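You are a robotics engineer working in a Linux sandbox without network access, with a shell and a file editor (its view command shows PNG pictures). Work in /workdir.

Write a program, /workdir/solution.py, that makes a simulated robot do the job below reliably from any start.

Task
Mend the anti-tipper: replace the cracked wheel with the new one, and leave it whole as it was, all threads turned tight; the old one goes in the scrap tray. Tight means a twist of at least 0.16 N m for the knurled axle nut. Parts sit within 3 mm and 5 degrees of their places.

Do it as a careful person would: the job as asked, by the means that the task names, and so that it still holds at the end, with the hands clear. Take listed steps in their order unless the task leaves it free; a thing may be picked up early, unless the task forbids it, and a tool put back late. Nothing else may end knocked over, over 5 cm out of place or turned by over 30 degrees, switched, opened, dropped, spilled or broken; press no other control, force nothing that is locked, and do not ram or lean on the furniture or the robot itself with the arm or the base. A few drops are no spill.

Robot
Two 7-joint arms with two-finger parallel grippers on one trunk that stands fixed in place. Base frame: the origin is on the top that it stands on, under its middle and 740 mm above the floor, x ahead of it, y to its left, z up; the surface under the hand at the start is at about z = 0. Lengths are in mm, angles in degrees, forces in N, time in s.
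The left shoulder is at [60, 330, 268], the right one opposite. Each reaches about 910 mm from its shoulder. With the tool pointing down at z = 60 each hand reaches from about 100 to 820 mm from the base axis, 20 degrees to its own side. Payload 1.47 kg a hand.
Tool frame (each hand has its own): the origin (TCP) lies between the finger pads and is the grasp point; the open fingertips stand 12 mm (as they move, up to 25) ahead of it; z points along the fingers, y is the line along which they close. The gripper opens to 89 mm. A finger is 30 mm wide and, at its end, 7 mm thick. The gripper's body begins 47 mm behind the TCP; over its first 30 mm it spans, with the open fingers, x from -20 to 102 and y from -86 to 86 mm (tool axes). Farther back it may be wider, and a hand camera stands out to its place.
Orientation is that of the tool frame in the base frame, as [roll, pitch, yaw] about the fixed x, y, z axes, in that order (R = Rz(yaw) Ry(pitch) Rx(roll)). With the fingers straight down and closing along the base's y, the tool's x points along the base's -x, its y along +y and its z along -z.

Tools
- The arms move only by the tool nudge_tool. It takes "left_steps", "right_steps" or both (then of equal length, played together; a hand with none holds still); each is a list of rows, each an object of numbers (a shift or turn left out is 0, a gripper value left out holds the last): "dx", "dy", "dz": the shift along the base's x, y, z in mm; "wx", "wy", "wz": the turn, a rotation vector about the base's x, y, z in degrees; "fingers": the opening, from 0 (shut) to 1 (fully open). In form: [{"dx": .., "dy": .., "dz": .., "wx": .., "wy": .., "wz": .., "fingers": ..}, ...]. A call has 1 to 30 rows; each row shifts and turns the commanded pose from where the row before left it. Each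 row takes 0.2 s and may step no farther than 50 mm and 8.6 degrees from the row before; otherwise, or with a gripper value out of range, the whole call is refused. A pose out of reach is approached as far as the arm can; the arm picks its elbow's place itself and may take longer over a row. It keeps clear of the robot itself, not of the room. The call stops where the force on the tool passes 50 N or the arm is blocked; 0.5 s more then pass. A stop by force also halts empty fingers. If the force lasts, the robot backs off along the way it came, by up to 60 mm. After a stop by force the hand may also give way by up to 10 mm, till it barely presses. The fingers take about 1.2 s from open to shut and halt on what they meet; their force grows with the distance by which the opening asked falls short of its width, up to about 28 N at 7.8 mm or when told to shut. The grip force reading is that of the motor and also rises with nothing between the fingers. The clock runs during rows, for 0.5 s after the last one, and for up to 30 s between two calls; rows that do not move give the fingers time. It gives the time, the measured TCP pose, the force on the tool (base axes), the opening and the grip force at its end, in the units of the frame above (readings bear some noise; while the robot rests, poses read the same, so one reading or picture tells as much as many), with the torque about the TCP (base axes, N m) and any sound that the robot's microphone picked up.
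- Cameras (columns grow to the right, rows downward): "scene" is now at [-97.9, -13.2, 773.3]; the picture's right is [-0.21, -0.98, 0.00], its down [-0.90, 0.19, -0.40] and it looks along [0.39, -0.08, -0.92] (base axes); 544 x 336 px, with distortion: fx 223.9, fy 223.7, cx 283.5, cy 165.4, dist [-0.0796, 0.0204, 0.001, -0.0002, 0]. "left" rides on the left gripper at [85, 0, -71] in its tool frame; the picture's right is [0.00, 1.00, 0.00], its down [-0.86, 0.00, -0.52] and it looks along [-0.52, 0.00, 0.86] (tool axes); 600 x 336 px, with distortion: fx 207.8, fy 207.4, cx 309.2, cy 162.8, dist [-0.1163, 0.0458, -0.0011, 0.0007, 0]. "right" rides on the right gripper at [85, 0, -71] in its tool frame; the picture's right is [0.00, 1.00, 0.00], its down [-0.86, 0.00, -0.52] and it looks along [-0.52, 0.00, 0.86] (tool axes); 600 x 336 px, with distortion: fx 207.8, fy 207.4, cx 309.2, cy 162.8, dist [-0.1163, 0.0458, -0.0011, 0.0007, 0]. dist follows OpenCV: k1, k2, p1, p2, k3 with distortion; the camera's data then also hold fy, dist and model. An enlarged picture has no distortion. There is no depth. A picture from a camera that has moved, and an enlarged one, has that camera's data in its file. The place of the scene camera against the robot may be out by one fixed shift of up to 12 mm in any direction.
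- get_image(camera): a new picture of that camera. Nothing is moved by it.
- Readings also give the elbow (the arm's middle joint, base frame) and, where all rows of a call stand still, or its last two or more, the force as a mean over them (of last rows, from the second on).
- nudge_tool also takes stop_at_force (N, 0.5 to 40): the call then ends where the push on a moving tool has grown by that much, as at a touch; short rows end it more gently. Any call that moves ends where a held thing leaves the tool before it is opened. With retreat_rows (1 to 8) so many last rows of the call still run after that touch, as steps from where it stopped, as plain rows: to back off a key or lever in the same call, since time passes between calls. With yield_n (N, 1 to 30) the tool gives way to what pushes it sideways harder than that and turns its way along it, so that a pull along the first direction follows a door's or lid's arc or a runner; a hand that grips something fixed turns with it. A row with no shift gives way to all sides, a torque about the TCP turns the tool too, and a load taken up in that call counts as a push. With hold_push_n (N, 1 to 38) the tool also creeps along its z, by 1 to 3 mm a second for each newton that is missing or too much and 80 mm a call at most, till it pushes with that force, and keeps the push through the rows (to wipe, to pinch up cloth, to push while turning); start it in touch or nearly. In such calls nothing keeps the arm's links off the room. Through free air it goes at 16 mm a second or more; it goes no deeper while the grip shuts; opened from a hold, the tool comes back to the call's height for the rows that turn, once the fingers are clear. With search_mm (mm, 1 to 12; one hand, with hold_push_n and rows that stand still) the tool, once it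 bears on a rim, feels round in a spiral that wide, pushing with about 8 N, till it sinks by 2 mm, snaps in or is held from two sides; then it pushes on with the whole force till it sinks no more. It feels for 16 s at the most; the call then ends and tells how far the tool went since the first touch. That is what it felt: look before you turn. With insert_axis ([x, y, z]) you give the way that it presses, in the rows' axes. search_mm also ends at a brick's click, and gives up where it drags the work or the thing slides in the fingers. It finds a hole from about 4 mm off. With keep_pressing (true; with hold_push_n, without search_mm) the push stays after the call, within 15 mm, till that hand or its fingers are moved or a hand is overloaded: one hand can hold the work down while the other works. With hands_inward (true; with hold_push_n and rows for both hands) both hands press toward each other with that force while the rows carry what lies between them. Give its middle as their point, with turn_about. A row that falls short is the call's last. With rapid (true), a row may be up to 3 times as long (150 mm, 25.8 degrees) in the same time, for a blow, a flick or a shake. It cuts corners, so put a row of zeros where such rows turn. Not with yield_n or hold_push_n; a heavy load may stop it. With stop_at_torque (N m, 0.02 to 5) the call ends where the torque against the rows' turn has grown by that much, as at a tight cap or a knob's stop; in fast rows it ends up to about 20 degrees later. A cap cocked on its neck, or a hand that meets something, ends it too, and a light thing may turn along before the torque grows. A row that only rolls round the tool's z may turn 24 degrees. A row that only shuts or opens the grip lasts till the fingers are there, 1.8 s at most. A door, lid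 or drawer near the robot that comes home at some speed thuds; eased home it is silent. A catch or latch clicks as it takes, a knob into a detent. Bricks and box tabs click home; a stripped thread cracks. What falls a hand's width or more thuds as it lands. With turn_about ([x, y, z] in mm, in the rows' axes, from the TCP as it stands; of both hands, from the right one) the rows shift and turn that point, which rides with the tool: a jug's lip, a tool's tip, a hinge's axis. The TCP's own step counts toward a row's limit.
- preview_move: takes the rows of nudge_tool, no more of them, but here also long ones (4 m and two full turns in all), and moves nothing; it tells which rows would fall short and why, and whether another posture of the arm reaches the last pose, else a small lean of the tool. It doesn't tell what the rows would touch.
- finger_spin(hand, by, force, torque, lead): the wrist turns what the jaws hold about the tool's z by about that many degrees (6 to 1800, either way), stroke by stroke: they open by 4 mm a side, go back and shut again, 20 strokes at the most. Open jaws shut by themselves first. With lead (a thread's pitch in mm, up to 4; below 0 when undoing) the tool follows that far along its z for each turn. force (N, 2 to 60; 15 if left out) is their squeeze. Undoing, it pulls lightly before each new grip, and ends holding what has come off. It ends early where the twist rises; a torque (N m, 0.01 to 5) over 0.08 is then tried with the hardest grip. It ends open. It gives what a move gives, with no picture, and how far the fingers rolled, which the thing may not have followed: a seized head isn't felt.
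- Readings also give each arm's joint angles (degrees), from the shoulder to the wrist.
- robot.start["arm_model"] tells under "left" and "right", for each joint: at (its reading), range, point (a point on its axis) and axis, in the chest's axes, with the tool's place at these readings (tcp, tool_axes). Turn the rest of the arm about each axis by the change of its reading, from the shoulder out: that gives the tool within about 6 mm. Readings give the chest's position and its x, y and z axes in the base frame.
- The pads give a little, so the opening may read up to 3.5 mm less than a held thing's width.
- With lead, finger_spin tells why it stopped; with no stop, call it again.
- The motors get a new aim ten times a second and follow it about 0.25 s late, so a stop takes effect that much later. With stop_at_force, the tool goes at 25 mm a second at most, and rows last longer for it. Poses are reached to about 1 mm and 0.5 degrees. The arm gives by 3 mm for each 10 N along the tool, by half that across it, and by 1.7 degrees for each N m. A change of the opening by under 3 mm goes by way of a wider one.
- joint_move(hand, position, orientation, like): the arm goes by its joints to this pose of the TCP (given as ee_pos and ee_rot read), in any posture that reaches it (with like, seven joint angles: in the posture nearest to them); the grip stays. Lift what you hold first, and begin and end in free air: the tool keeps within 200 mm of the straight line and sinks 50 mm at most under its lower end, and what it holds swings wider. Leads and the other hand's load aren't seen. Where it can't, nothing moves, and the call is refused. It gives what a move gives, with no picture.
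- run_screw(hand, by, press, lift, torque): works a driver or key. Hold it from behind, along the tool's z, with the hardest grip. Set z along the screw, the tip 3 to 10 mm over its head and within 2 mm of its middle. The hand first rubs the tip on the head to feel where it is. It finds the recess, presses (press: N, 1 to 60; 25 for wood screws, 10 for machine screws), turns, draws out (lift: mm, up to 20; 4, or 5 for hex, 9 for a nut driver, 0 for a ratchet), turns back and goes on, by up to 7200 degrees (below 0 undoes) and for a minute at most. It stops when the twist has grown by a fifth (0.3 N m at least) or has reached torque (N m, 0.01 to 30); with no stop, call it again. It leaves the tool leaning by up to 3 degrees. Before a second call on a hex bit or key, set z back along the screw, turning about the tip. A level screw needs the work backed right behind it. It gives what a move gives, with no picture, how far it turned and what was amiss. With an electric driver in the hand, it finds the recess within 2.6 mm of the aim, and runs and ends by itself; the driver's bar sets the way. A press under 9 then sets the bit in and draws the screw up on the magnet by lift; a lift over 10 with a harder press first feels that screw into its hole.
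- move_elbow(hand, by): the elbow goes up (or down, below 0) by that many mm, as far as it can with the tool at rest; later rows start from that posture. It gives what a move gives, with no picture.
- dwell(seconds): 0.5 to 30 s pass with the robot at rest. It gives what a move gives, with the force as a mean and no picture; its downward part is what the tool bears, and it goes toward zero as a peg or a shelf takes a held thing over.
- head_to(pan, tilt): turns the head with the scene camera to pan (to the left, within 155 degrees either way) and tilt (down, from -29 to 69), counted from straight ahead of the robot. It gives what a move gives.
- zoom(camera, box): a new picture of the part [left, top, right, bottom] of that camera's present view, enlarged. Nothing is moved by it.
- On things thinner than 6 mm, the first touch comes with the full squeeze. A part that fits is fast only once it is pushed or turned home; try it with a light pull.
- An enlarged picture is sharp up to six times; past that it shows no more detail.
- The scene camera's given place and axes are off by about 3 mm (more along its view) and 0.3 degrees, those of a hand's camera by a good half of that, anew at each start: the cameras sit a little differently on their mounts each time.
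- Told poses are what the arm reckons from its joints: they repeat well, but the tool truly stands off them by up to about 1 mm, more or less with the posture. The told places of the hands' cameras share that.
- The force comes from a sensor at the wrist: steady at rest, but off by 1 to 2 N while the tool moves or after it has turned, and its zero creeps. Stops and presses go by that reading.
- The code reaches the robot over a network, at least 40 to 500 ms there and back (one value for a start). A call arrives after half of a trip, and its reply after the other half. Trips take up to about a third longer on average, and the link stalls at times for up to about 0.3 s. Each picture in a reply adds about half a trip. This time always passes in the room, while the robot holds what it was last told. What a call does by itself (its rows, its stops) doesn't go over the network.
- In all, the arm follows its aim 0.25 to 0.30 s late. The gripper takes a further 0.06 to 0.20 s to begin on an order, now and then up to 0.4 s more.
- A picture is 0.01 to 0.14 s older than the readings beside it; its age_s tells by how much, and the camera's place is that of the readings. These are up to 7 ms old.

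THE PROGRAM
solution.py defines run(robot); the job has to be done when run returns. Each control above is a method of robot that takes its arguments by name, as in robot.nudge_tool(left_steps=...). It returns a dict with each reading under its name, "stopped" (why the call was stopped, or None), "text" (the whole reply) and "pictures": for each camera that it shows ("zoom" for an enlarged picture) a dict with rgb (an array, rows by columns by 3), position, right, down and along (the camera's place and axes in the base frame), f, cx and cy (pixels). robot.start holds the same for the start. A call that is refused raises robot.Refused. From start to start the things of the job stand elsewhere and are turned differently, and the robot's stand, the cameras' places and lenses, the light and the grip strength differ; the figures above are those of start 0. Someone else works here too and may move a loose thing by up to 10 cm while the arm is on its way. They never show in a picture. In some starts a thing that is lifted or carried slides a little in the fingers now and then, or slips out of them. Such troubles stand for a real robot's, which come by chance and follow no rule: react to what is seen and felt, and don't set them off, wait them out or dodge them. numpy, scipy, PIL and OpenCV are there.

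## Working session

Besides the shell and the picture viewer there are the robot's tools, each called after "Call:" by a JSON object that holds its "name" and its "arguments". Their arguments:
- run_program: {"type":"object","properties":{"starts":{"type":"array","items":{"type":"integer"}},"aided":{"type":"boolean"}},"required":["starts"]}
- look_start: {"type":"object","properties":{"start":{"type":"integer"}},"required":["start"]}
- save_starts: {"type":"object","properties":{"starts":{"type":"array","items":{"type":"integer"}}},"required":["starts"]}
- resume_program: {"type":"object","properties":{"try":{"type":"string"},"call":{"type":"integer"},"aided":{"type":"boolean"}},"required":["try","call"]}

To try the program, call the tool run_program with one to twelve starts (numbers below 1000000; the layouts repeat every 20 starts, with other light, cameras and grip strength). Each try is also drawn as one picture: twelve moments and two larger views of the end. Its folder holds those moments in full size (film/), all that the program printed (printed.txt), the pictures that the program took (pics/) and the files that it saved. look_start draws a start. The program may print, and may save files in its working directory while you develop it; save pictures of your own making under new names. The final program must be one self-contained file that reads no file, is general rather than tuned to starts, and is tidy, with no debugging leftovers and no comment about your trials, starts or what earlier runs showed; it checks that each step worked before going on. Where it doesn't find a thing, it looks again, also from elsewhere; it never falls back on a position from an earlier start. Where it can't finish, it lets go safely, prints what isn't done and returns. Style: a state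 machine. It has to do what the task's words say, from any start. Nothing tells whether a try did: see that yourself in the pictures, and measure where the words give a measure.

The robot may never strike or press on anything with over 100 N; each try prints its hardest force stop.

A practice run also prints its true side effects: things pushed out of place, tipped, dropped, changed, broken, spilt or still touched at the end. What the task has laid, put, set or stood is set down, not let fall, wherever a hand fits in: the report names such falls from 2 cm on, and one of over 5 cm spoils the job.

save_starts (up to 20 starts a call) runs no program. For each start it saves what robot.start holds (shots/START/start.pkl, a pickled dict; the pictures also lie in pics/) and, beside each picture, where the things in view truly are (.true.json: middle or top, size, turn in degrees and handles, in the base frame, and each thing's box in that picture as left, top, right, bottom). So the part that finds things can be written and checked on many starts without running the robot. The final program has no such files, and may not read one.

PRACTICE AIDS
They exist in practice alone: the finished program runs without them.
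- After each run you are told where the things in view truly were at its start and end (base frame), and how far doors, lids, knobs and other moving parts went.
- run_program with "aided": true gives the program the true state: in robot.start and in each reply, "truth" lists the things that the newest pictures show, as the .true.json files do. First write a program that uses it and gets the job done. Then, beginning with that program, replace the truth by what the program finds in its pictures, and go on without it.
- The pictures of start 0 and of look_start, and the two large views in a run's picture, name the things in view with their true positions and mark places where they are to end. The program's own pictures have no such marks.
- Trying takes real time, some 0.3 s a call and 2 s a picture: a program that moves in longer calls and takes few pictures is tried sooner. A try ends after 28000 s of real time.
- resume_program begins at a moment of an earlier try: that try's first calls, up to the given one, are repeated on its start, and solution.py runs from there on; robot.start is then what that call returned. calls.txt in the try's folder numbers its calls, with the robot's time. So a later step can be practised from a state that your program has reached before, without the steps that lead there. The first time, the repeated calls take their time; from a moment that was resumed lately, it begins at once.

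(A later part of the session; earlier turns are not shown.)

Call:
{"name": "run_program", "arguments": {"starts": [24,29,32,33,34,35,36,37,38,39,25,31], "aided": true}}

```text
start 24: the program ran to its end; ended at 1878 s after 845 calls; force stops 2, the hardest at 57 N; side effects: none; picture: runs/034_start24/film.png
truly, at the start (base frame, mm): new wheel middle [79.0, 227.0, 11.0], turned 95.0 degrees; knurled axle nut middle [150.0, 50.0, 74.0], turned -90.0 degrees; axle cap middle [150.0, 50.0, 89.0], turned -90.0 degrees; cracked wheel middle [150.0, 50.0, 55.0], turned -90.0 degrees; scrap tray top [219.0, 83.0, 4.0], turned 109.0 degrees; wheel leaflet middle [445.0, 4.0, 133.0], turned -92.0 degrees; safety goggles middle [440.0, 380.0, 37.0], turned -96.0 degrees; angle bracket middle [335.0, 370.0, 30.0], turned -65.0 degrees; glue bottle middle [430.0, 550.0, 88.0], turned -80.0 degrees; scrap tray middle [219.0, 83.0, 15.0], turned 109.0 degrees; sanding block middle [330.0, 520.0, 15.0], turned -78.0 degrees; box of wood screws middle [565.0, 370.0, 26.0], turned -85.0 degrees
truly, at the end (base frame, mm): new wheel middle [150.0, 50.0, 55.0], turned 160.0 degrees; knurled axle nut middle [150.0, 50.0, 74.0], turned 125.0 degrees; axle cap middle [150.0, 50.0, 89.0], turned 59.0 degrees; cracked wheel middle [211.0, 98.0, 15.0], turned -99.0 degrees; scrap tray top [218.0, 103.0, 4.0], turned 89.0 degrees; safety goggles middle [440.0, 380.0, 37.0], turned -96.0 degrees; angle bracket middle [335.0, 370.0, 30.0], turned -65.0 degrees; marker pen middle [335.0, -340.0, 9.0], turned -82.0 degrees; nail brush middle [330.0, -490.0, 17.0], turned -100.0 degrees; glue bottle middle [430.0, 550.0, 88.0], turned -80.0 degrees; masking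 tape middle [440.0, -290.0, 13.0], turned -90.0 degrees; sanding block middle [330.0, 520.0, 15.0], turned -78.0 degrees; spring clamp middle [452.0, -459.0, 12.0], turned -85.0 degrees; oil can middle [550.0, -460.0, 93.0], turned -75.0 degrees; tape measure middle [570.0, -280.0, 33.0], turned -70.0 degrees; box of wood screws middle [565.0, 370.0, 26.0], turned -85.0 degrees
The nut is tight: 0.33 N m.
The anti-tipper is mended.

start 29: the program ran to its end; ended at 1746 s after 1081 calls; force stops 0; side effects: none; picture: runs/034_start29/film.png
truly, at the start (base frame, mm): new wheel middle [247.0, 115.0, 11.0], turned 51.0 degrees; knurled axle nut middle [200.0, 50.0, 74.0], turned -90.0 degrees; axle cap middle [200.0, 50.0, 89.0], turned -90.0 degrees; cracked wheel middle [200.0, 50.0, 55.0], turned -90.0 degrees; scrap tray top [32.0, 146.0, 4.0], turned 87.0 degrees; safety goggles middle [490.0, 380.0, 37.0], turned -96.0 degrees; angle bracket middle [385.0, 370.0, 30.0], turned -65.0 degrees; glue bottle middle [480.0, 550.0, 88.0], turned -80.0 degrees; sanding block middle [380.0, 520.0, 15.0], turned -78.0 degrees; wheel leaflet middle [540.0, -1.0, 133.0], turned -94.0 degrees; box of wood screws middle [615.0, 370.0, 26.0], turned -85.0 degrees; duct tape middle [600.0, 530.0, 24.0], turned -90.0 degrees
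truly, at the end (base frame, mm): new wheel middle [200.0, 50.0, 55.0], turned 8.0 degrees; knurled axle nut middle [200.0, 50.0, 74.0], turned 151.0 degrees; axle cap middle [200.0, 50.0, 89.0], turned 89.0 degrees; cracked wheel middle [32.0, 145.0, 15.0], turned 175.0 degrees; scrap tray top [32.0, 146.0, 4.0], turned 87.0 degrees; angle bracket middle [385.0, 370.0, 30.0], turned -65.0 degrees; safety goggles middle [491.0, 383.0, 37.0], turned -95.0 degrees; marker pen middle [385.0, -340.0, 9.0], turned -82.0 degrees; nail brush middle [380.0, -490.0, 17.0], turned -100.0 degrees; sanding block middle [380.0, 520.0, 15.0], turned -78.0 degrees; glue bottle middle [480.0, 550.0, 88.0], turned -80.0 degrees; masking tape middle [490.0, -290.0, 13.0], turned -90.0 degrees; spring clamp middle [502.0, -459.0, 12.0], turned -85.0 degrees; oil can middle [600.0, -459.0, 93.0], turned -75.0 degrees
The nut is tight: 0.39 N m.
The anti-tipper is mended.

start 32: the program ran to its end; ended at 1645 s after 957 calls; force stops 0; side effects: none; picture: runs/034_start32/film.png
truly, at the start (base frame, mm): new wheel middle [123.0, -52.0, 11.0], turned 104.0 degrees; knurled axle nut middle [200.0, 50.0, 74.0], turned -90.0 degrees; axle cap middle [200.0, 50.0, 89.0], turned -90.0 degrees; cracked wheel middle [200.0, 50.0, 55.0], turned -90.0 degrees; scrap tray top [239.0, 142.0, 4.0], turned 50.0 degrees; wheel leaflet middle [508.0, 26.0, 133.0], turned -96.0 degrees; scrap tray middle [239.0, 142.0, 15.0], turned 50.0 degrees; safety goggles middle [490.0, 380.0, 37.0], turned -96.0 degrees; angle bracket middle [385.0, 370.0, 30.0], turned -65.0 degrees; masking tape middle [490.0, -290.0, 13.0], turned -90.0 degrees; marker pen middle [385.0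, -340.0, 9.0], turned -82.0 degrees; tape measure middle [620.0, -280.0, 33.0], turned -70.0 degrees
truly, at the end (base frame, mm): new wheel middle [200.0, 50.0, 55.0], turned 125.0 degrees; knurled axle nut middle [200.0, 50.0, 74.0], turned -30.0 degrees; axle cap middle [268.0, 152.0, 12.0], turned -12.0 degrees; cracked wheel middle [268.0, 191.0, 15.0], turned 31.0 degrees; scrap tray top [283.0, 219.0, 4.0], turned 43.0 degrees; angle bracket middle [385.0, 370.0, 30.0], turned -65.0 degrees; marker pen middle [385.0, -340.0, 9.0], turned -82.0 degrees; safety goggles middle [490.0, 380.0, 37.0], turned -96.0 degrees; nail brush middle [380.0, -490.0, 17.0], turned -100.0 degrees; scrap tray middle [283.0, 219.0, 15.0], turned 43.0 degrees; sanding block middle [380.0, 520.0, 15.0], turned -78.0 degrees; glue bottle middle [480.0, 550.0, 88.0], turned -80.0 degrees; masking tape middle [490.0, -290.0, 13.0], turned -90.0 degrees; spring clamp middle [502.0, -459.0, 12.0], turned -85.0 degrees; oil can middle [600.0, -459.0, 93.0], turned -75.0 degrees
The nut is tight: 0.32 N m.
Not done: put on the cap; check the finished work

start 33: the program ran to its end; ended at 1252 s after 573 calls; force stops 0; side effects: none; picture: runs/034_start33/film.png
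truly, at the start (base frame, mm): new wheel middle [162.0, -68.0, 11.0], turned 168.0 degrees; knurled axle nut middle [250.0, -100.0, 74.0], turned -90.0 degrees; axle cap middle [250.0, -100.0, 89.0], turned -90.0 degrees; cracked wheel middle [250.0, -100.0, 55.0], turned -90.0 degrees; scrap tray top [331.0, -95.0, 4.0], turned 78.0 degrees; wheel leaflet middle [534.0, -120.0, 133.0], turned -85.0 degrees; marker pen middle [435.0, -490.0, 9.0], turned -82.0 degrees; scrap tray middle [331.0, -95.0, 15.0], turned 78.0 degrees; masking tape middle [540.0, -440.0, 13.0], turned -90.0 degrees; nail brush middle [430.0, -640.0, 17.0], turned -100.0 degrees; safety goggles middle [540.0, 230.0, 37.0], turned -96.0 degrees; angle bracket middle [435.0, 220.0, 30.0], turned -65.0 degrees; spring clamp middle [552.0, -609.0, 12.0], turned -85.0 degrees; tape measure middle [670.0, -430.0, 33.0], turned -70.0 degrees; oil can middle [650.0, -609.0, 93.0], turned -75.0 degrees; box of wood screws middle [665.0, 220.0, 26.0], turned -85.0 degrees
truly, at the end (base frame, mm): new wheel middle [250.0, -100.0, 55.0], turned -154.0 degrees; knurled axle nut middle [250.0, -100.0, 74.0], turned -73.0 degrees; axle cap middle [250.0, -100.0, 89.0], turned -56.0 degrees; cracked wheel middle [334.0, -96.0, 15.0], turned -81.0 degrees; scrap tray top [334.0, -96.0, 4.0], turned 78.0 degrees; sanding block middle [430.0, 370.0, 15.0], turned -78.0 degrees; glue bottle middle [530.0, 400.0, 88.0], turned -80.0 degrees; angle bracket middle [435.0, 220.0, 30.0], turned -65.0 degrees; marker pen middle [435.0, -490.0, 9.0], turned -82.0 degrees; safety goggles middle [540.0, 230.0, 37.0], turned -96.0 degrees; masking tape middle [540.0, -440.0, 13.0], turned -90.0 degrees; wheel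 leaflet middle [534.0, -120.0, 133.0], turned -85.0 degrees; scrap tray middle [334.0, -96.0, 15.0], turned 78.0 degrees
The nut is tight: 0.34 N m.
The anti-tipper is mended.

start 34: the program ran to its end; ended at 1243 s after 885 calls; force stops 0; side effects: none; picture: runs/034_start34/film.png
truly, at the start (base frame, mm): new wheel middle [130.0, 10.0, 11.0], turned 149.0 degrees; knurled axle nut middle [150.0, -50.0, 74.0], turned -90.0 degrees; axle cap middle [150.0, -50.0, 89.0], turned -90.0 degrees; cracked wheel middle [150.0, -50.0, 55.0], turned -90.0 degrees; scrap tray top [69.0, 146.0, 4.0], turned -97.0 degrees; wheel leaflet middle [401.0, -72.0, 133.0], turned -90.0 degrees; masking tape middle [440.0, -390.0, 13.0], turned -90.0 degrees; marker pen middle [335.0, -440.0, 9.0], turned -82.0 degrees; safety goggles middle [440.0, 280.0, 37.0], turned -96.0 degrees; tape measure middle [570.0, -380.0, 33.0], turned -70.0 degrees; angle bracket middle [335.0, 270.0, 30.0], turned -65.0 degrees; box of wood screws middle [565.0, 270.0, 26.0], turned -85.0 degrees; spring clamp middle [452.0, -559.0, 12.0], turned -85.0 degrees; nail brush middle [330.0, -590.0, 17.0], turned -100.0 degrees
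truly, at the end (base frame, mm): new wheel middle [130.0, 10.0, 11.0], turned 149.0 degrees; knurled axle nut middle [212.0, -70.0, 7.0], turned 133.0 degrees; axle cap middle [266.0, -50.0, 9.0], turned -172.0 degrees; cracked wheel middle [134.0, -8.0, 42.0], turned -75.0 degrees; scrap tray top [69.0, 146.0, 4.0], turned -97.0 degrees; glue bottle middle [430.0, 450.0, 88.0], turned -80.0 degrees; safety goggles middle [440.0, 280.0, 37.0], turned -96.0 degrees; sanding block middle [330.0, 420.0, 15.0], turned -78.0 degrees; angle bracket middle [335.0, 270.0, 30.0], turned -65.0 degrees; marker pen middle [335.0, -440.0, 9.0], turned -82.0 degrees; masking tape middle [440.0, -390.0, 13.0], turned -90.0 degrees; nail brush middle [330.0, -590.0, 17.0], turned -100.0 degrees; wheel leaflet middle [401.0, -72.0, 133.0], turned -90.0 degrees; duct tape middle [550.0, 430.0, 24.0], turned -90.0 degrees; tape measure middle [570.0, -380.0, 33.0], turned -70.0 degrees; spring clamp middle [452.0, -559.0, 12.0], turned -85.0 degrees
Not done: lay the cracked wheel in the scrap tray; put on the new wheel; put on the nut; tighten the nut; put on the cap; check the finished work

start 35: the program ran to its end; ended at 1220 s after 706 calls; force stops 0; side effects: none; picture: runs/034_start35/film.png
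truly, at the start (base frame, mm): new wheel middle [103.0, -30.0, 11.0], turned 160.0 degrees; knurled axle nut middle [150.0, -100.0, 74.0], turned -90.0 degrees; axle cap middle [150.0, -100.0, 89.0], turned -90.0 degrees; cracked wheel middle [150.0, -100.0, 55.0], turned -90.0 degrees; scrap tray top [93.0, 166.0, 4.0], turned -99.0 degrees; marker pen middle [335.0, -490.0, 9.0], turned -82.0 degrees; wheel leaflet middle [393.0, -125.0, 133.0], turned -92.0 degrees; masking tape middle [440.0, -440.0, 13.0], turned -90.0 degrees; nail brush middle [330.0, -640.0, 17.0], turned -100.0 degrees; spring clamp middle [452.0, -609.0, 12.0], turned -85.0 degrees; oil can middle [550.0, -610.0, 93.0], turned -75.0 degrees; tape measure middle [570.0, -430.0, 33.0], turned -70.0 degrees; safety goggles middle [440.0, 230.0, 37.0], turned -96.0 degrees; angle bracket middle [335.0, 220.0, 30.0], turned -65.0 degrees
truly, at the end (base frame, mm): new wheel middle [150.0, -100.0, 55.0], turned -24.0 degrees; knurled axle nut middle [276.0, -187.0, 7.0], turned 136.0 degrees; axle cap middle [152.0, 73.0, 9.0], turned -94.0 degrees; cracked wheel middle [93.0, 172.0, 15.0], turned -142.0 degrees; scrap tray top [92.0, 176.0, 4.0], turned -97.0 degrees; glue bottle middle [430.0, 400.0, 88.0], turned -80.0 degrees; sanding block middle [330.0, 370.0, 15.0], turned -78.0 degrees; safety goggles middle [440.0, 230.0, 37.0], turned -96.0 degrees; angle bracket middle [335.0, 220.0, 30.0], turned -65.0 degrees; wheel leaflet middle [393.0, -125.0, 133.0], turned -92.0 degrees; marker pen middle [335.0, -490.0, 9.0], turned -82.0 degrees; masking tape middle [440.0, -440.0, 13.0], turned -90.0 degrees; duct tape middle [550.0, 380.0, 24.0], turned -90.0 degrees; tape measure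 middle [570.0, -430.0, 33.0], turned -70.0 degrees; nail brush middle [330.0, -640.0, 17.0], turned -100.0 degrees; scrap tray middle [92.0, 176.0, 15.0], turned -97.0 degrees
Not done: put on the nut; tighten the nut; put on the cap; check the finished work

start 36: the program ran to its end; ended at 1447 s after 694 calls; force stops 0; side effects: none; picture: runs/034_start36/film.png
truly, at the start (base frame, mm): new wheel middle [226.0, -153.0, 11.0], turned 22.0 degrees; knurled axle nut middle [150.0, 0.0, 74.0], turned -90.0 degrees; axle cap middle [150.0, 0.0, 89.0], turned -90.0 degrees; cracked wheel middle [150.0, 0.0, 55.0], turned -90.0 degrees; scrap tray top [143.0, 140.0, 4.0], turned 102.0 degrees; wheel leaflet middle [454.0, -10.0, 133.0], turned -79.0 degrees; masking tape middle [440.0, -340.0, 13.0], turned -90.0 degrees; tape measure middle [570.0, -330.0, 33.0], turned -70.0 degrees; marker pen middle [335.0, -390.0, 9.0], turned -82.0 degrees; safety goggles middle [440.0, 330.0, 37.0], turned -96.0 degrees; spring clamp middle [452.0, -509.0, 12.0], turned -85.0 degrees; angle bracket middle [335.0, 320.0, 30.0], turned -65.0 degrees; scrap tray middle [143.0, 140.0, 15.0], turned 102.0 degrees; oil can middle [550.0, -509.0, 93.0], turned -75.0 degrees; nail brush middle [330.0, -540.0, 17.0], turned -100.0 degrees
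truly, at the end (base frame, mm): new wheel middle [150.0, 0.0, 55.0], turned 180.0 degrees; knurled axle nut middle [150.0, 0.0, 74.0], turned 11.0 degrees; axle cap middle [150.0, 0.0, 89.0], turned -141.0 degrees; cracked wheel middle [151.0, 140.0, 15.0], turned -29.0 degrees; scrap tray top [138.0, 161.0, 4.0], turned 107.0 degrees; safety goggles middle [440.0, 330.0, 37.0], turned -96.0 degrees; angle bracket middle [335.0, 320.0, 30.0], turned -65.0 degrees; glue bottle middle [430.0, 500.0, 88.0], turned -80.0 degrees; marker pen middle [335.0, -390.0, 9.0], turned -82.0 degrees; sanding block middle [330.0, 470.0, 15.0], turned -78.0 degrees; masking tape middle [440.0, -340.0, 13.0], turned -90.0 degrees; nail brush middle [330.0, -540.0, 17.0], turned -100.0 degrees; spring clamp middle [452.0, -509.0, 12.0], turned -85.0 degrees; tape measure middle [570.0, -330.0, 33.0], turned -70.0 degrees; duct tape middle [550.0, 480.0, 24.0], turned -90.0 degrees; box of wood screws middle [565.0, 320.0, 26.0], turned -85.0 degrees
The nut is tight: 0.40 N m.
The anti-tipper is mended.

start 37: the program ran to its end; ended at 1228 s after 584 calls; force stops 0; side effects: none; picture: runs/034_start37/film.png
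truly, at the start (base frame, mm): new wheel middle [331.0, -54.0, 11.0], turned 78.0 degrees; knurled axle nut middle [200.0, -50.0, 74.0], turned -90.0 degrees; axle cap middle [200.0, -50.0, 89.0], turned -90.0 degrees; cracked wheel middle [200.0, -50.0, 55.0], turned -90.0 degrees; scrap tray top [105.0, 166.0, 4.0], turned -82.0 degrees; wheel leaflet middle [494.0, -90.0, 133.0], turned -94.0 degrees; masking tape middle [490.0, -390.0, 13.0], turned -90.0 degrees; marker pen middle [385.0, -440.0, 9.0], turned -82.0 degrees; safety goggles middle [490.0, 280.0, 37.0], turned -96.0 degrees; tape measure middle [620.0, -380.0, 33.0], turned -70.0 degrees; angle bracket middle [385.0, 270.0, 30.0], turned -65.0 degrees; spring clamp middle [502.0, -559.0, 12.0], turned -85.0 degrees; scrap tray middle [105.0, 166.0, 15.0], turned -82.0 degrees; nail brush middle [380.0, -590.0, 17.0], turned -100.0 degrees; box of wood screws middle [615.0, 270.0, 26.0], turned -85.0 degrees; sanding block middle [380.0, 420.0, 15.0], turned -78.0 degrees
truly, at the end (base frame, mm): new wheel middle [200.0, -50.0, 55.0], turned 96.0 degrees; knurled axle nut middle [200.0, -50.0, 74.0], turned 0.0 degrees; axle cap middle [200.0, -50.0, 89.0], turned -54.0 degrees; cracked wheel middle [106.0, 166.0, 15.0], turned -101.0 degrees; scrap tray top [105.0, 166.0, 4.0], turned -82.0 degrees; glue bottle middle [480.0, 450.0, 88.0], turned -80.0 degrees; sanding block middle [380.0, 420.0, 15.0], turned -78.0 degrees; angle bracket middle [385.0, 270.0, 30.0], turned -65.0 degrees; safety goggles middle [490.0, 280.0, 37.0], turned -96.0 degrees; marker pen middle [385.0, -440.0, 9.0], turned -82.0 degrees; masking tape middle [490.0, -390.0, 13.0], turned -90.0 degrees; nail brush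 middle [380.0, -590.0, 17.0], turned -100.0 degrees; wheel leaflet middle [494.0, -90.0, 133.0], turned -94.0 degrees; scrap tray middle [105.0, 166.0, 15.0], turned -82.0 degrees; spring clamp middle [502.0, -559.0, 12.0], turned -85.0 degrees; duct tape middle [600.0, 430.0, 24.0], turned -90.0 degrees
The nut is tight: 0.34 N m.
The anti-tipper is mended.

start 38: the program ran to its end; ended at 1473 s after 624 calls; force stops 0; side effects: none; picture: runs/034_start38/film.png
truly, at the start (base frame, mm): new wheel middle [130.0, 14.0, 11.0], turned 82.0 degrees; knurled axle nut middle [250.0, -50.0, 74.0], turned -90.0 degrees; axle cap middle [250.0, -50.0, 89.0], turned -90.0 degrees; cracked wheel middle [250.0, -50.0, 55.0], turned -90.0 degrees; scrap tray top [274.0, 160.0, 4.0], turned -80.0 degrees; wheel leaflet middle [498.0, -66.0, 133.0], turned -82.0 degrees; masking tape middle [540.0, -390.0, 13.0], turned -90.0 degrees; marker pen middle [435.0, -440.0, 9.0], turned -82.0 degrees; scrap tray middle [274.0, 160.0, 15.0], turned -80.0 degrees; angle bracket middle [435.0, 270.0, 30.0], turned -65.0 degrees; safety goggles middle [540.0, 280.0, 37.0], turned -96.0 degrees; tape measure middle [670.0, -380.0, 33.0], turned -70.0 degrees; nail brush middle [430.0, -590.0, 17.0], turned -100.0 degrees; spring clamp middle [552.0, -559.0, 12.0], turned -85.0 degrees; sanding block middle [430.0, 420.0, 15.0], turned -78.0 degrees; box of wood screws middle [665.0, 270.0, 26.0], turned -85.0 degrees
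truly, at the end (base frame, mm): new wheel middle [250.0, -50.0, 55.0], turned 160.0 degrees; knurled axle nut middle [250.0, -50.0, 74.0], turned 148.0 degrees; axle cap middle [250.0, -50.0, 89.0], turned -45.0 degrees; cracked wheel middle [273.0, 160.0, 15.0], turned -104.0 degrees; scrap tray top [274.0, 160.0, 4.0], turned -80.0 degrees; sanding block middle [430.0, 420.0, 15.0], turned -78.0 degrees; angle bracket middle [435.0, 270.0, 30.0], turned -65.0 degrees; marker pen middle [435.0, -440.0, 9.0], turned -82.0 degrees; glue bottle middle [530.0, 450.0, 88.0], turned -80.0 degrees; safety goggles middle [540.0, 280.0, 37.0], turned -96.0 degrees; scrap tray middle [274.0, 160.0, 15.0], turned -80.0 degrees; masking tape middle [540.0, -390.0, 13.0], turned -90.0 degrees; nail brush middle [430.0, -590.0, 17.0], turned -100.0 degrees; wheel leaflet middle [498.0, -66.0, 133.0], turned -82.0 degrees
The nut is tight: 0.37 N m.
The anti-tipper is mended.

start 39: the program ran to its end; ended at 1783 s after 1436 calls; force stops 0; side effects: none; picture: runs/034_start39/film.png
truly, at the start (base frame, mm): new wheel middle [320.0, 184.0, 11.0], turned 44.0 degrees; knurled axle nut middle [250.0, 100.0, 74.0], turned -90.0 degrees; axle cap middle [250.0, 100.0, 89.0], turned -90.0 degrees; cracked wheel middle [250.0, 100.0, 55.0], turned -90.0 degrees; scrap tray top [140.0, 123.0, 4.0], turned -111.0 degrees; wheel leaflet middle [521.0, 97.0, 133.0], turned -90.0 degrees; safety goggles middle [540.0, 430.0, 37.0], turned -96.0 degrees; angle bracket middle [435.0, 420.0, 30.0], turned -65.0 degrees; glue bottle middle [530.0, 600.0, 88.0], turned -80.0 degrees; sanding block middle [430.0, 570.0, 15.0], turned -78.0 degrees; box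 of wood screws middle [665.0, 420.0, 26.0], turned -85.0 degrees
truly, at the end (base frame, mm): new wheel middle [250.0, 100.0, 55.0], turned 0.0 degrees; knurled axle nut middle [421.0, 92.0, 14.0], turned 61.0 degrees; axle cap middle [242.0, 218.0, 8.0], turned -87.0 degrees; cracked wheel middle [157.0, 109.0, 15.0], turned -121.0 degrees; scrap tray top [141.0, 122.0, 4.0], turned -110.0 degrees; nail brush middle [430.0, -440.0, 17.0], turned -100.0 degrees; angle bracket middle [435.0, 420.0, 30.0], turned -65.0 degrees; marker pen middle [435.0, -290.0, 9.0], turned -82.0 degrees; safety goggles middle [540.0, 430.0, 37.0], turned -96.0 degrees; sanding block middle [430.0, 570.0, 15.0], turned -78.0 degrees; spring clamp middle [552.0, -409.0, 12.0], turned -85.0 degrees; wheel leaflet middle [521.0, 97.0, 133.0], turned -90.0 degrees; masking tape middle [540.0, -240.0, 13.0], turned -90.0 degrees; glue bottle middle [530.0, 600.0, 88.0], turned -80.0 degrees; scrap tray middle [141.0, 122.0, 15.0], turned -110.0 degrees
Not done: put on the nut; tighten the nut; put on the cap; check the finished work

start 25: the program ran to its end; ended at 1212 s after 503 calls; force stops 0; side effects: none; picture: runs/034_start25/film.png
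truly, at the start (base frame, mm): new wheel middle [249.0, 162.0, 11.0], turned 97.0 degrees; knurled axle nut middle [200.0, 50.0, 74.0], turned -90.0 degrees; axle cap middle [200.0, 50.0, 89.0], turned -90.0 degrees; cracked wheel middle [200.0, 50.0, 55.0], turned -90.0 degrees; scrap tray top [44.0, 179.0, 4.0], turned 19.0 degrees; wheel leaflet middle [453.0, 42.0, 133.0], turned -89.0 degrees; safety goggles middle [490.0, 380.0, 37.0], turned -96.0 degrees; angle bracket middle [385.0, 370.0, 30.0], turned -65.0 degrees; glue bottle middle [480.0, 550.0, 88.0], turned -80.0 degrees; sanding block middle [380.0, 520.0, 15.0], turned -78.0 degrees; masking tape middle [490.0, -290.0, 13.0], turned -90.0 degrees; box of wood screws middle [615.0, 370.0, 26.0], turned -85.0 degrees; marker pen middle [385.0, -340.0, 9.0], turned -82.0 degrees; duct tape middle [600.0, 530.0, 24.0], turned -90.0 degrees; tape measure middle [620.0, -280.0, 33.0], turned -70.0 degrees
truly, at the end (base frame, mm): new wheel middle [200.0, 50.0, 55.0], turned 53.0 degrees; knurled axle nut middle [200.0, 50.0, 74.0], turned -139.0 degrees; axle cap middle [200.0, 50.0, 89.0], turned -25.0 degrees; cracked wheel middle [42.0, 180.0, 15.0], turned -17.0 degrees; scrap tray top [44.0, 179.0, 4.0], turned 19.0 degrees; angle bracket middle [385.0, 370.0, 30.0], turned -65.0 degrees; safety goggles middle [490.0, 380.0, 37.0], turned -96.0 degrees; marker pen middle [385.0, -340.0, 9.0], turned -82.0 degrees; nail brush middle [380.0, -490.0, 17.0], turned -100.0 degrees; sanding block middle [380.0, 520.0, 15.0], turned -78.0 degrees; glue bottle middle [480.0, 550.0, 88.0], turned -80.0 degrees; masking tape middle [490.0, -290.0, 13.0], turned -90.0 degrees; spring clamp middle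 [502.0, -459.0, 12.0], turned -85.0 degrees; wheel leaflet middle [453.0, 42.0, 133.0], turned -89.0 degrees; oil can middle [600.0, -459.0, 93.0], turned -75.0 degrees
The nut is tight: 0.38 N m.
The anti-tipper is mended.

start 31: the program ran to its end; ended at 1527 s after 633 calls; force stops 0; side effects: none; picture: runs/034_start31/film.png
truly, at the start (base frame, mm): new wheel middle [245.0, -29.0, 11.0], turned 65.0 degrees; knurled axle nut middle [200.0, 0.0, 74.0], turned -90.0 degrees; axle cap middle [200.0, 0.0, 89.0], turned -90.0 degrees; cracked wheel middle [200.0, 0.0, 55.0], turned -90.0 degrees; scrap tray top [214.0, 253.0, 4.0], turned -96.0 degrees; wheel leaflet middle [457.0, -27.0, 133.0], turned -76.0 degrees; safety goggles middle [490.0, 330.0, 37.0], turned -96.0 degrees; angle bracket middle [385.0, 320.0, 30.0], turned -65.0 degrees; scrap tray middle [214.0, 253.0, 15.0], turned -96.0 degrees; masking tape middle [490.0, -340.0, 13.0], turned -90.0 degrees; marker pen middle [385.0, -390.0, 9.0], turned -82.0 degrees; tape measure middle [620.0, -330.0, 33.0], turned -70.0 degrees; box of wood screws middle [615.0, 320.0, 26.0], turned -85.0 degrees
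truly, at the end (base frame, mm): new wheel middle [200.0, 0.0, 55.0], turned 9.0 degrees; knurled axle nut middle [200.0, 0.0, 74.0], turned -74.0 degrees; axle cap middle [200.0, 0.0, 89.0], turned 58.0 degrees; cracked wheel middle [214.0, 253.0, 15.0], turned 13.0 degrees; scrap tray top [215.0, 253.0, 4.0], turned -96.0 degrees; angle bracket middle [385.0, 320.0, 30.0], turned -65.0 degrees; marker pen middle [385.0, -390.0, 9.0], turned -82.0 degrees; safety goggles middle [490.0, 330.0, 37.0], turned -96.0 degrees; sanding block middle [380.0, 470.0, 15.0], turned -78.0 degrees; glue bottle middle [480.0, 500.0, 88.0], turned -80.0 degrees; scrap tray middle [215.0, 253.0, 15.0], turned -96.0 degrees; nail brush middle [380.0, -540.0, 17.0], turned -100.0 degrees; masking tape middle [490.0, -340.0, 13.0], turned -90.0 degrees; spring clamp middle [502.0, -509.0, 12.0], turned -85.0 degrees
The nut is tight: 0.35 N m.
The anti-tipper is mended.
```

```bash
cd /workdir && python3 dev/chaos.py 034
```

```text
start24 
  58 DROP cap z140>328,-133,8],180 
  110 DROP nut z139>246,-57,14],90 
  145 DROP cracked z138>217,80,15],0 
  230 DROP new z140>144,227,11],0 
  312 DROP nut z140>248,8,14],90 DRAG missed DRAG*2 
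  602 DROP cap z138>287,-134,9],90 DRAG*2 held*3 DRAG*2
start25 
  56 DROP cap z140>228,74,8],0 
  106 DROP nut z140>200,50,81],0 
  171 DROP cracked z139>155,73,11],180 
  263 DROP new z138>276,158,11],180 
  345 DROP nut z125>200,50,81],0 
  441 DROP cap z120>177,158,8],0
start29 
  56 DROP cap z140>251,37,8],0 
  108 DROP nut z140>255,34,7],0 
  157 DROP cracked z140>140,67,11],0 nobear 
  257 DROP new z109>247,169,11],180 
  349 DROP nut z140>430,304,14],90 DRAG moving DRAG gone*2 reach DRAG reach FACES DRAG 
  1043 DROP cap z120>200,50,89],0 caught
start31 
  58 DROP cap z110>241,77,8],0 
  111 DROP nut z134>294,-26,7],180 
  147 DROP cracked z140>207,52,11],180 nobear 
  249 DROP new z70>245,-32,11],0 
  335 DROP nut z152>255,8,7],180 DRAG 
  572 DROP cap z140>245,60,8],0
start32 
  56 DROP cap z139>251,100,13],88 
  109 DROP nut z135>249,68,7],0 
  145 DROP cracked z140>211,116,28],148 DRAG*3 held 
  328 DROP new z145>127,-41,11],0 DRAG 
  439 DROP nut z140>250,67,7],0 held*4 gone moving*2
start33 
  52 DROP cap z140>250,-100,91],0 
  125 DROP nut z139>278,38,14],90 
  160 DROP cracked z139>332,-95,15],180 
  237 DROP new z139>199,24,11],0 
  315 DROP nut z96>220,-25,7],180 
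  508 DROP cap z140>234,-81,73],0
start34 
  54 DROP cap z141>266,-50,9],90 
  106 DROP nut z140>212,-70,7],180 
  143 DROP cracked z139>134,-8,42],23 reach held gone*2 reach gone*3
start35 
  53 DROP cap z141>152,73,9],86 
  105 DROP nut z140>174,-54,7],180 
  137 DROP cracked z105>150,-100,55],0 caught 
  207 DROP new z139>111,67,29],90 DRAG 
  311 DROP nut z125>276,-187,7],0 held*2 moving held moving*2
start36 
  56 DROP cap z139>174,0,73],0 
  107 DROP nut z140>215,67,7],180 
  143 DROP cracked z140>147,73,28],133 
  223 DROP new z138>289,76,11],0 
  313 DROP nut z99>233,-3,14],90 DRAG 
  535 DROP cap z109>336,15,8],180
start37 
  52 DROP cap z139>200,-50,91],0 
  121 DROP nut z139>300,-20,14],90 
  154 DROP cracked z108>200,-50,55],0 caught 
  224 DROP new z141>349,38,11],180 
  301 DROP nut z140>176,-7,7],180 
  522 DROP cap z125>182,2,8],0
start38 
  56 DROP cap z105>251,34,8],0 
  108 DROP nut z140>302,-103,7],180 
  141 DROP cracked z112>250,-50,55],0 caught 
  224 DROP new z99>140,100,11],0 DRAG 
  331 DROP nut z86>317,-84,7],180 DRAG*2 
  589 DROP cap z128>250,-50,91],0
start39 
  55 DROP cap z140>242,218,8],0 
  107 DROP nut z140>421,92,14],60 
  142 DROP cracked z139>160,136,33],90 
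  250 DROP new z130>380,97,11],180 DRAG reach unseen reach unseen gone unseen reach unseen reach unseen reach gone
```

```bash
cd /workdir && cat dev/lg.sh; sh dev/lg.sh runs/034_start35 300 706 190 | head -120
```

```text
# usage: lg.sh rundir from to [width]  (compact log)
awk -v a=${2:-0} -v b=${3:-99999} '$1>=a && $1<=b' $1/log.txt | grep -v "\[.stops so far\|calibrated\|stack \|finger_spin\|heard: pop\|survey tray\|'stop_at_force': 3}.*TOUCH" | sed -E 's/ +/ /g; s/\[ /[/g; s/\. / /g; s/ \]/]/g; s/axle //; s/nudge_tool //; s/previews/pv/' | cut -c1-${4:-170}
 304 656.0 grip right nut [7.9 0 24.1] -145 op 27.5 q [-52 -34 122 130 23 70 -26.] elbow [-18 -157 497.]
 305 661.0 > set_aside right
 306 661.0 plan nut right [215.2 -30.2 26.2 0 -65 -45] x7 cost 52 pv 2 clear 3
 309 671.0 right {} [214.2, -29.3, 125.9] [-179.2, -65.1, -45.5] op 32.6 ['heard: thud']
 311 672.4 CHAOS drop nut from [214.2 -29.3 125.9 0.8 -65.1 -45.5] to ([276.0, -187.0, 7.0], 0)
 312 673.3 SETBACK the nut has left the fingers
 312 673.3 > recover nut
 314 674.6 plan nut right [149.4 -99.8 94.2 0 0 -45] cost 2 pv 1 clear 9
 318 677.9 on axle nut NONE ([276.0, -187.0, 7.0], 0)
 319 677.9 plan nut right [149.4 -99.8 94.2 0 0 -15] cost 3 pv 1 clear 9
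 323 680.7 on axle nut NONE ([276.0, -187.0, 7.0], 0)
 323 680.7 > put_on_nut
 323 680.7 > pick_up nut
 327 688.3 joint_move right {} [300.0, -359.7, 349.9] [-179.9, 0.0, 0.1] op 0.0 []
 330 688.3 plan nut left [256.3 -180.5 31.1 0 24 -195] x-10 cost 95 pv 2 clear -21
 335 702.5 rest nut [276.5 -187.3 7.1] tilt 0.0 b 0 m 0.98 ERR [0.5 -0.3 0.1] true tilt 0
 336 702.5 plan nut left [266.1 -181.2 44.8 0 -55 -30] TOP x-15 cost 70 pv 1 clear -12
 340 712.1 rest nut [276.1 -188.1 6.9] tilt 0.0 b 0 m 1.00 ERR [0.1 -1.1 -0.1] true tilt 0
 352 733.1 joint_move left {} [300.5, 360.4, 350.1] [179.8, 0.2, 0.1] op 0.0 []
 353 733.1 plan nut right [274.2 -187 47.1 0 35 150] TOP x15 cost 65 pv 5 clear -10
 358 740.8 rest nut [278.3 -187.1 7.2] tilt 0.0 b 0 m 0.93 ERR [2.3 -0.1 0.2] true tilt 0
 364 749.1 right {'stop_at_force': 6} [277.5, -185.9, 62.8] [-180.0, 34.8, 150.1] op 0.0 ['stopped in row 4 (right hand): TOUCH']
 364 749.1 SETBACK the right hand was held up
 364 749.1 > recover nut
 366 752.9 plan nut right [149.4 -99.8 94.2 0 0 135] cost 3 pv 2 clear 8
 370 755.8 on axle nut NONE ([276.0, -187.0, 7.0], 0)
 371 755.8 plan nut right [149.4 -99.8 94.2 0 0 105] cost 3 pv 1 clear 17
 375 758.5 on axle nut NONE ([276.0, -187.0, 7.0], 0)
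 375 758.5 > put_on_nut
 375 758.5 > pick_up nut
 381 763.3 plan nut left [256.3 -180.5 31.1 0 24 -195] x-10 cost 97 pv 2 clear -23
 386 779.2 rest nut [276.6 -187.2 7.1] tilt 0.0 b 0 m 0.96 ERR [0.6 -0.2 0.1] true tilt 0
 387 779.2 plan nut left [266.2 -181.1 44.8 0 -55 -30] TOP x-15 cost 67 pv 1 clear -12
 391 790.3 rest nut [276 -188.3 7] tilt 0.0 b 0 m 1.00 ERR [0 -1.3 -0] true tilt 0
 398 801.3 plan nut left [269.8 -184.7 46.3 0 -45 -30] TOP x-15 cost 63 pv 2 clear -17
 400 803.2 left {} [269.5, -184.6, 140.3] [-179.9, -48.1, -30.1] op 0.0 ['left hand out of reach, row 1 (row 1: the arm would meet the other arm; short by 0.0 mm and 3.0 degrees)']
 400 803.2 SETBACK the left hand was held up
 400 803.2 > recover nut
 401 803.2 plan nut left [149.4 -99.8 94.2 0 0 -45] cost 2 pv 1 clear 9
 406 807.3 on axle nut NONE ([276.0, -187.0, 7.0], 0)
 407 807.3 plan nut left [149.4 -99.8 94.2 0 0 -15] cost 2 pv 1 clear 6
 411 810.1 on axle nut NONE ([276.0, -187.0, 7.0], 0)
 411 810.1 > put_on_nut
 411 810.1 > pick_up nut
 422 816.0 plan nut right [256.3 -181.5 31.1 0 24 165] x-10 cost 99 pv 6 clear -21
 427 831.5 rest nut [277.6 -186.6 7.1] tilt 0.0 b 0 m 0.87 ERR [1.6 0.4 0.1] true tilt 0
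 429 831.5 plan nut right [267.2 -180.6 44.8 0 -55 -30] TOP x-15 cost 64 pv 2 clear -14
 435 843.9 rest nut [277.7 -187.1 6.9] tilt 0.0 b 0 m 1.00 ERR [1.7 -0.1 -0.1] true tilt 0
 442 855.3 plan nut right [267.2 -181.1 44.6 0 -55 -30] TOP x-15 cost 58 pv 2 clear -12
 445 857.0 rest nut [277.6 -186.8 7] tilt 0.0 b 0 m 1.00 ERR [1.6 0.2 -0] true tilt 0
 452 868.0 plan nut right [267.2 -180.8 44.6 0 -55 -30] TOP x-15 cost 58 pv 2 clear -12
 455 869.5 rest nut [277.5 -186.9 7] tilt 0.0 b 0 m 1.00 ERR [1.5 0.1 -0] true tilt 0
 462 880.5 plan nut right [267.1 -180.9 44.7 0 -55 -30] TOP x-15 cost 58 pv 2 clear -12
 465 882.1 rest nut [277.4 -187.2 7] tilt 0.0 b 0 m 1.00 ERR [1.4 -0.2 0] true tilt 0
 472 893.2 plan nut right [267 -181.1 44.7 0 -55 -30] TOP x-15 cost 58 pv 2 clear -12
 475 894.8 rest nut [277.7 -187.1 7] tilt 0.0 b 0 m 1.00 ERR [1.7 -0.1 -0] true tilt 0
 480 900.9 SETBACK the nut keeps moving
 480 900.9 > recover nut
 482 904.8 plan nut right [149.4 -99.8 94.2 0 0 -15] cost 3 pv 2 clear 6
 486 908.1 on axle nut NONE ([276.0, -187.0, 7.0], 0)
 487 908.1 plan nut right [149.4 -99.8 94.2 0 0 45] cost 3 pv 1 clear 12
 491 911.7 on axle nut NONE ([276.0, -187.0, 7.0], 0)
 491 911.7 > put_on_nut
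 491 911.7 > pick_up nut
 497 915.4 plan nut right [256.3 -180.5 31.1 0 24 165] x-10 cost 95 pv 2 clear -21
 502 932.0 rest nut [276.6 -186.9 7.1] tilt 0.0 b 0 m 0.90 ERR [0.6 0.1 0.1] true tilt 0
 504 932.0 plan nut right [266.2 -180.9 44.8 0 -55 -30] TOP x-15 cost 58 pv 2 clear -12
 510 943.6 rest nut [277.4 -187 6.9] tilt 0.0 b 0 m 1.00 ERR [1.4 0 -0.1] true tilt 0
 517 954.9 plan nut right [267 -180.9 44.6 0 -55 -30] TOP x-15 cost 54 pv 2 clear -12
 520 956.6 rest nut [277.3 -187.1 7] tilt 0.0 b 0 m 1.00 ERR [1.3 -0.1 -0] true tilt 0
 527 968.2 plan nut right [266.9 -181.1 44.7 0 -55 -30] TOP x-15 cost 53 pv 2 clear -12
 530 969.9 rest nut [277.4 -186.9 7] tilt 0.0 b 0 m 0.97 ERR [1.4 0.1 -0] true tilt 0
 537 981.3 plan nut right [267 -180.9 44.7 0 -55 -30] TOP x-15 cost 53 pv 2 clear -12
 540 982.8 rest nut [277.5 -186.9 7] tilt 0.0 b 0 m 1.00 ERR [1.5 0.1 -0] true tilt 0
 546 991.7 right {'stop_at_force': 6} [267.8, -181.0, 52.4] [-179.6, -54.9, -30.2] op 0.0 ['stopped in row 5 (right hand): TOUCH']
 546 991.7 SETBACK the right hand was held up
 546 991.7 > recover nut
 548 995.9 plan nut right [149.4 -99.8 94.2 0 0 45] cost 3 pv 2 clear 12
 552 1000.7 on axle nut NONE ([276.0, -187.0, 7.0], 0)
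 553 1000.7 plan nut right [149.4 -99.8 94.2 0 0 75] cost 3 pv 1 clear 24
 557 1003.5 on axle nut NONE ([276.0, -187.0, 7.0], 0)
 557 1003.5 > put_on_nut
 557 1003.5 > pick_up nut
 561 1010.1 joint_move right {} [300.2, -359.7, 350.0] [179.9, 0.1, 0.0] op 0.0 []
 564 1010.1 plan nut right [256.3 -180.5 31.1 0 24 165] x-10 cost 95 pv 2 clear -21
 569 1024.0 rest nut [277.4 -186.5 7.1] tilt 0.0 b 0 m 0.88 ERR [1.4 0.5 0.1] true tilt 0
 573 1033.3 plan nut left [266.9 -180.5 44.8 0 -55 -30] TOP x-15 cost 55 pv 2 clear -12
 578 1041.4 rest nut [276.2 -188.2 7] tilt 0.0 b 0 m 1.00 ERR [0.2 -1.2 -0] true tilt 0
 585 1052.5 plan nut left [267.7 -179.7 44.7 0 -55 -45] TOP x-15 cost 50 pv 2 clear -11
 589 1055.0 rest nut [276 -188.3 6.9] tilt 0.0 b 0 m 1.00 ERR [0 -1.3 -0.1] true tilt 0
 596 1065.9 plan nut left [267.5 -179.8 44.6 0 -55 -45] TOP x-15 cost 43 pv 2 clear -8
 599 1067.6 rest nut [276 -188.3 6.9] tilt 0.0 b 0 m 1.00 ERR [0 -1.3 -0.1] true tilt 0
 606 1078.4 plan nut left [267.5 -179.8 44.6 0 -55 -45] TOP x-15 cost 41 pv 2 clear -7
 609 1079.9 rest nut [276.1 -188.4 6.9] tilt 0.0 b 0 m 1.00 ERR [0.1 -1.4 -0.1] true tilt 0
 616 1091.3 plan nut left [267.6 -179.9 44.6 0 -55 -45] TOP x-15 cost 40 pv 2 clear -7
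 619 1092.8 rest nut [275.8 -188.4 6.9] tilt 0.0 b 0 m 1.00 ERR [-0.2 -1.4 -0.1] true tilt 0
 624 1099.3 SETBACK the nut keeps moving
 624 1099.3 > recover nut
 626 1103.3 plan nut left [149.4 -99.8 94.2 0 0 -15] cost 2 pv 2 clear 6
 630 1107.3 on axle nut NONE ([276.0, -187.0, 7.0], 0)
 631 1107.3 plan nut left [149.4 -99.8 94.2 0 0 45] cost 2 pv 1 clear 12
 635 1111.2 on axle nut NONE ([276.0, -187.0, 7.0], 0)
 635 1111.2 > put_on_nut
 635 1111.2 > pick_up nut
 641 1115.8 plan nut right [256.3 -180.5 31.1 0 24 165] x-10 cost 97 pv 2 clear -23
 646 1130.2 rest nut [277.3 -186.4 7.1] tilt 0.0 b 0 m 0.92 ERR [1.3 0.6 0.1] true tilt 0
 650 1139.6 plan nut left [266.9 -180.4 44.8 0 -55 -30] TOP x-15 cost 52 pv 2 clear -13
 655 1146.7 rest nut [275.8 -188 7] tilt 0.0 b 0 m 1.00 ERR [-0.2 -1 0] true tilt 0
 662 1158.7 plan nut left [267.3 -179.5 44.7 0 -55 -45] TOP x-15 cost 43 pv 2 clear -11
 666 1161.4 rest nut [276 -188.4 6.9] tilt 0.0 b 0 m 1.00 ERR [0 -1.4 -0.1] true tilt 0
 673 1173.1 plan nut left [267.5 -179.9 44.6 0 -55 -45] TOP x-15 cost 36 pv 2 clear -7
 676 1174.6 rest nut [275.8 -188.3 6.9] tilt 0.0 b 0 m 1.00 ERR [-0.2 -1.3 -0.1] true tilt 0
 683 1185.6 plan nut left [267.2 -179.8 44.6 0 -55 -45] TOP x-15 cost 36 pv 2 clear -7
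 686 1187.1 rest nut [276.2 -188.1 6.9] tilt 0.0 b 0 m 1.00 ERR [0.2 -1.1 -0.1] true tilt 0
 693 1198.4 plan nut left [267.7 -179.6 44.6 0 -55 -45] TOP x-15 cost 35 pv 2 clear -6
 696 1200.1 rest nut [276.3 -188.6 6.9] tilt 0.0 b 0 m 1.00 ERR [0.3 -1.6 -0.1] true tilt 0
 701 1206.5 SETBACK the nut keeps moving
 706 1219.9 joint_move left {} [300.1, 360.2, 350.1] [-179.9, 0.2, -0.1] op 0.0 []
```

```bash
cd /workdir && sh dev/lg.sh runs/034_start24 600 845 190 | head -90
```

```text
 600 1446.5 right {} [303.6, -115.1, 138.2] [179.8, 14.2, 105.7] op 24.2 ['heard: thud']
 602 1448.1 CHAOS drop cap from [303.6 -115.1 138.2 -0.2 14.2 105.7] to ([287.0, -134.0, 9.0], 90)
 603 1449.8 SETBACK the cap has left the fingers
 603 1449.8 > recover cap
 605 1451.0 plan cap right [150.1 49.9 108.8 0 0 45] cost 3 pv 1 clear 7
 611 1458.5 on axle cap NONE ([287.0, -134.0, 9.0], 90)
 612 1458.5 plan cap right [150.1 49.9 108.8 0 0 15] cost 3 pv 1 clear 6
 616 1463.1 on axle cap NONE ([287.0, -134.0, 9.0], 90)
 616 1463.1 > put_on_cap
 616 1463.1 > pick_up cap
 622 1469.5 plan cap right [279 -132 27.2 0 0 180] x-10 cost 12 pv 2 clear 3
 627 1485.0 rest cap [286.8 -134.6 8.8] tilt 89.0 b 36 m 0.90 ERR [-0.2 -0.6 -0.2] true tilt 90
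 628 1485.0 plan cap right [284.1 -136.8 46.6 0 0 90] TOP cost 26 pv 1 clear 3
 634 1495.0 rest cap [286.8 -135.1 8.9] tilt 90.4 b 35 m 1.00 ERR [-0.2 -1.1 -0.1] true tilt 90
 641 1511.0 drag [-23 19.3 0] [262 -118.4 40.5 0.1 -0.2 89.9]
 646 1523.7 joint_move right {} [300.1, -360.3, 349.8] [-179.9, 0.1, 0.0] op 0.0 []
 649 1523.7 plan cap right [273.3 -115.4 27.2 0 0 165] x-10 cost 9 pv 3 clear 4
 654 1539.3 rest cap [281.2 -122 8.9] tilt 88.3 b -130 m 0.68 ERR [-0.8 -3 -0.1] true tilt 123
 655 1539.3 rest cap [282.6 -120 8.9] tilt 91.2 b 53 m 0.74 ERR [0.6 -1 -0.1] true tilt 123
 656 1539.3 rest cap [282.5 -119.9 8.9] tilt 91.9 b 54 m 0.74 ERR [0.5 -0.9 -0.1] true tilt 123
 657 1539.3 plan cap right [280.3 -123.1 46.8 0 0 90] TOP cost 27 pv 1 clear 9
 663 1551.6 rest cap [282.3 -119.7 8.9] tilt 90.0 b 49 m 0.85 ERR [0.3 -0.7 -0.1] true tilt 123
 664 1551.6 rest cap [282.3 -119.7 8.9] tilt 89.9 b 49 m 0.85 ERR [0.3 -0.7 -0.1] true tilt 123
 671 1569.7 drag [-28.9 34.5 0] [251.3 -89.8 27.1 0 0.1 90.1]
 678 1580.2 plan cap right [280 -110 27.2 0 0 180] cost 7 pv 3 clear 3
 683 1595.0 rest cap [278.9 -112.1 8.9] tilt 93.7 b 13 m 0.68 ERR [-0.1 -0.1 -0.1] true tilt 123
 684 1595.0 rest cap [278.7 -112.1 8.9] tilt 94.0 b 12 m 0.66 ERR [-0.3 -0.1 -0.1] true tilt 123
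 688 1605.8 plan cap left [274.4 33.8 31.2 0 0 -150] x-10 cost 12 pv 2 clear 2
 693 1614.1 rest cap [284.8 47.5 12.9] tilt 89.1 b -165 m 0.59 ERR [5.8 159.5 3.9] true tilt 123
 694 1614.1 rest cap [197.8 14.6 12.9] tilt 89.3 b -55 m 0.47 ERR [-81.2 126.6 3.9] true tilt 123
 695 1614.1 rest cap [287 45.5 11.2] tilt 0.0 b 0 m 0.53 ERR [8 157.5 2.2] true tilt 123
 696 1614.1 plan cap left [252.1 162.4 31.2 0 0 -165] x5 cost 28 pv 1 clear 2
 700 1622.4 rest cap [248.1 156.1 12.9] tilt 89.7 b -151 m 0.47 ERR [-30.9 268.1 3.9] true tilt 123
 701 1622.4 rest cap [248 156 12.9] tilt 89.0 b -144 m 0.49 ERR [-31 268 3.9] true tilt 123
 702 1622.4 rest cap [161.5 131.6 12.9] tilt 90.8 b 110 m 0.47 ERR [-117.5 243.6 3.9] true tilt 123
 706 1633.2 plan cap left [420 -14 27.2 0 0 0] cost 155 pv 1 clear -123
 708 1640.3 left {} [426.5, -20.0, 187.6] [178.5, -1.7, 0.2] op 32.8 ['stopped in row 2 (left hand): the force on the tool passed its limit at 57 N (the readings are from after the stop); th
 708 1640.3 SETBACK the left hand was held up
 709 1640.3 plan cap left [197.5 0.6 29.8 0 12 15] x-10 cost 38 pv 1 clear -4
 710 1643.1 left {} [303.0, -14.9, 198.7] [177.7, -5.3, 0.6] op 32.8 ['stopped in row 5 (left hand): the force on the tool passed its limit at 52 N (the readings are from after the stop); th
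 710 1643.1 SETBACK the left hand was held up
 716 1649.3 plan cap right [249 -110 27.2 0 0 45] cost 1 pv 2 clear 10
 721 1656.5 rest cap [249.4 -110.7 8.9] tilt 90.3 b -3 m 0.99 ERR [-0.6 -0.7 -0.1] true tilt 90
 722 1656.5 plan cap right [239.4 -110.3 28.9 0 0 -2.6] x10 cost 24 pv 1 clear 3
 728 1665.1 rest cap [249.3 -110.7 8.8] tilt 90.8 b -3 m 1.00 ERR [-0.7 -0.7 -0.2] true tilt 90
 734 1676.4 right {'stop_at_force': 6} [239.4, -108.7, 47.3] [-179.9, -0.6, -2.4] op 32.8 ['stopped in row 4 (right hand): TOUCH']
 734 1676.4 SETBACK the right hand was held up
 734 1676.4 > recover cap
 736 1681.1 plan cap right [150.1 49.9 108.8 0 0 0] cost 3 pv 2 clear 6
 742 1687.1 on axle cap NONE ([250.0, -110.0, 9.0], 90)
 743 1687.1 plan cap right [150.1 49.9 108.8 0 0 -30] cost 3 pv 1 clear 6
 747 1691.8 on axle cap NONE ([250.0, -110.0, 9.0], 90)
 747 1691.8 > put_on_cap
 747 1691.8 > pick_up cap
 753 1698.2 plan cap right [237.1 -108 29.8 0 12 180] x-10 cost 70 pv 2 clear -16
 758 1712.6 rest cap [249.9 -110.2 8.8] tilt 89.8 b -3 m 0.85 ERR [-0.1 -0.2 -0.2] true tilt 90
 759 1712.6 plan cap right [244.2 -110.6 50.6 0 35 195] TOP x15 cost 74 pv 1 clear -12
 763 1718.5 rest cap [250.6 -109.8 8.8] tilt 89.9 b -3 m 0.90 ERR [0.6 0.2 -0.2] true tilt 90
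 770 1734.0 drag [-28.2 10.3 0] [217.8 -100.4 34.7 0.2 34.9 195.5]
 777 1747.8 plan cap right [235.5 -107.6 29.8 0 12 195] x-10 cost 67 pv 3 clear -11
 782 1764.3 rest cap [248.7 -106.4 8.8] tilt 89.5 b -4 m 0.85 ERR [-0.3 -0.4 -0.2] true tilt 90
 783 1764.3 plan cap right [242.9 -106.1 50.6 0 35 180] TOP x15 cost 82 pv 1 clear -11
 787 1770.6 rest cap [249.7 -106.3 8.8] tilt 90.0 b -3 m 0.91 ERR [0.7 -0.3 -0.2] true tilt 90
 794 1786.0 drag [-28.2 10.3 0] [217.1 -96.5 38.6 -0.2 34.9 180]
 801 1799.3 plan cap right [229 -101 27.2 0 0 180] x-5 cost 59 pv 3 clear -11
 806 1814.0 rest cap [233 -102.6 7.1] tilt 0.0 b 0 m 0.96 ERR [-0 0.4 -0.9] true tilt 0
 807 1814.0 plan cap right [233.7 -102.6 29.7 0 12 180] x5 cost 50 pv 1 clear -11
 811 1819.6 rest cap [233.3 -102.9 7.1] tilt 0.0 b 0 m 0.98 ERR [0.3 0.1 -0.9] true tilt 0
 818 1832.9 grip right cap [5.4 -0 21.9] 12 op 17.9 q [80 -10 -31 168 -49 19 -85.] elbow [85 -344 564.]
 820 1838.4 plan cap right [150.1 49.1 111.4 0 12 90] x5 cost 2 pv 2 clear 17
 824 1843.2 held cap [150.3 49.8 116.5] tilt 1.3 b -95 m 0.97 ERR [0.3 -1.2 -1.5] true tilt 0
 827 1851.3 right {'hold_push_n': 14.0, 'search_mm': 4} [150.0, 48.6, 111.3] [179.9, 11.6, 89.9] op 17.9 ['the right tool went since the first touch: [0.0, -1.3, -6.9]', 'heard: snap', 'stop
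 830 1852.8 on axle cap [150.3 50 88.3] tilt 0.5 b -83 m 0.94 ERR [0.3 -0 -0.7] true tilt 0
 830 1852.8 > check
 837 1862.4 plan cap left [150.1 49.9 108.8 0 0 45] cost 4 pv 2 clear 7
```

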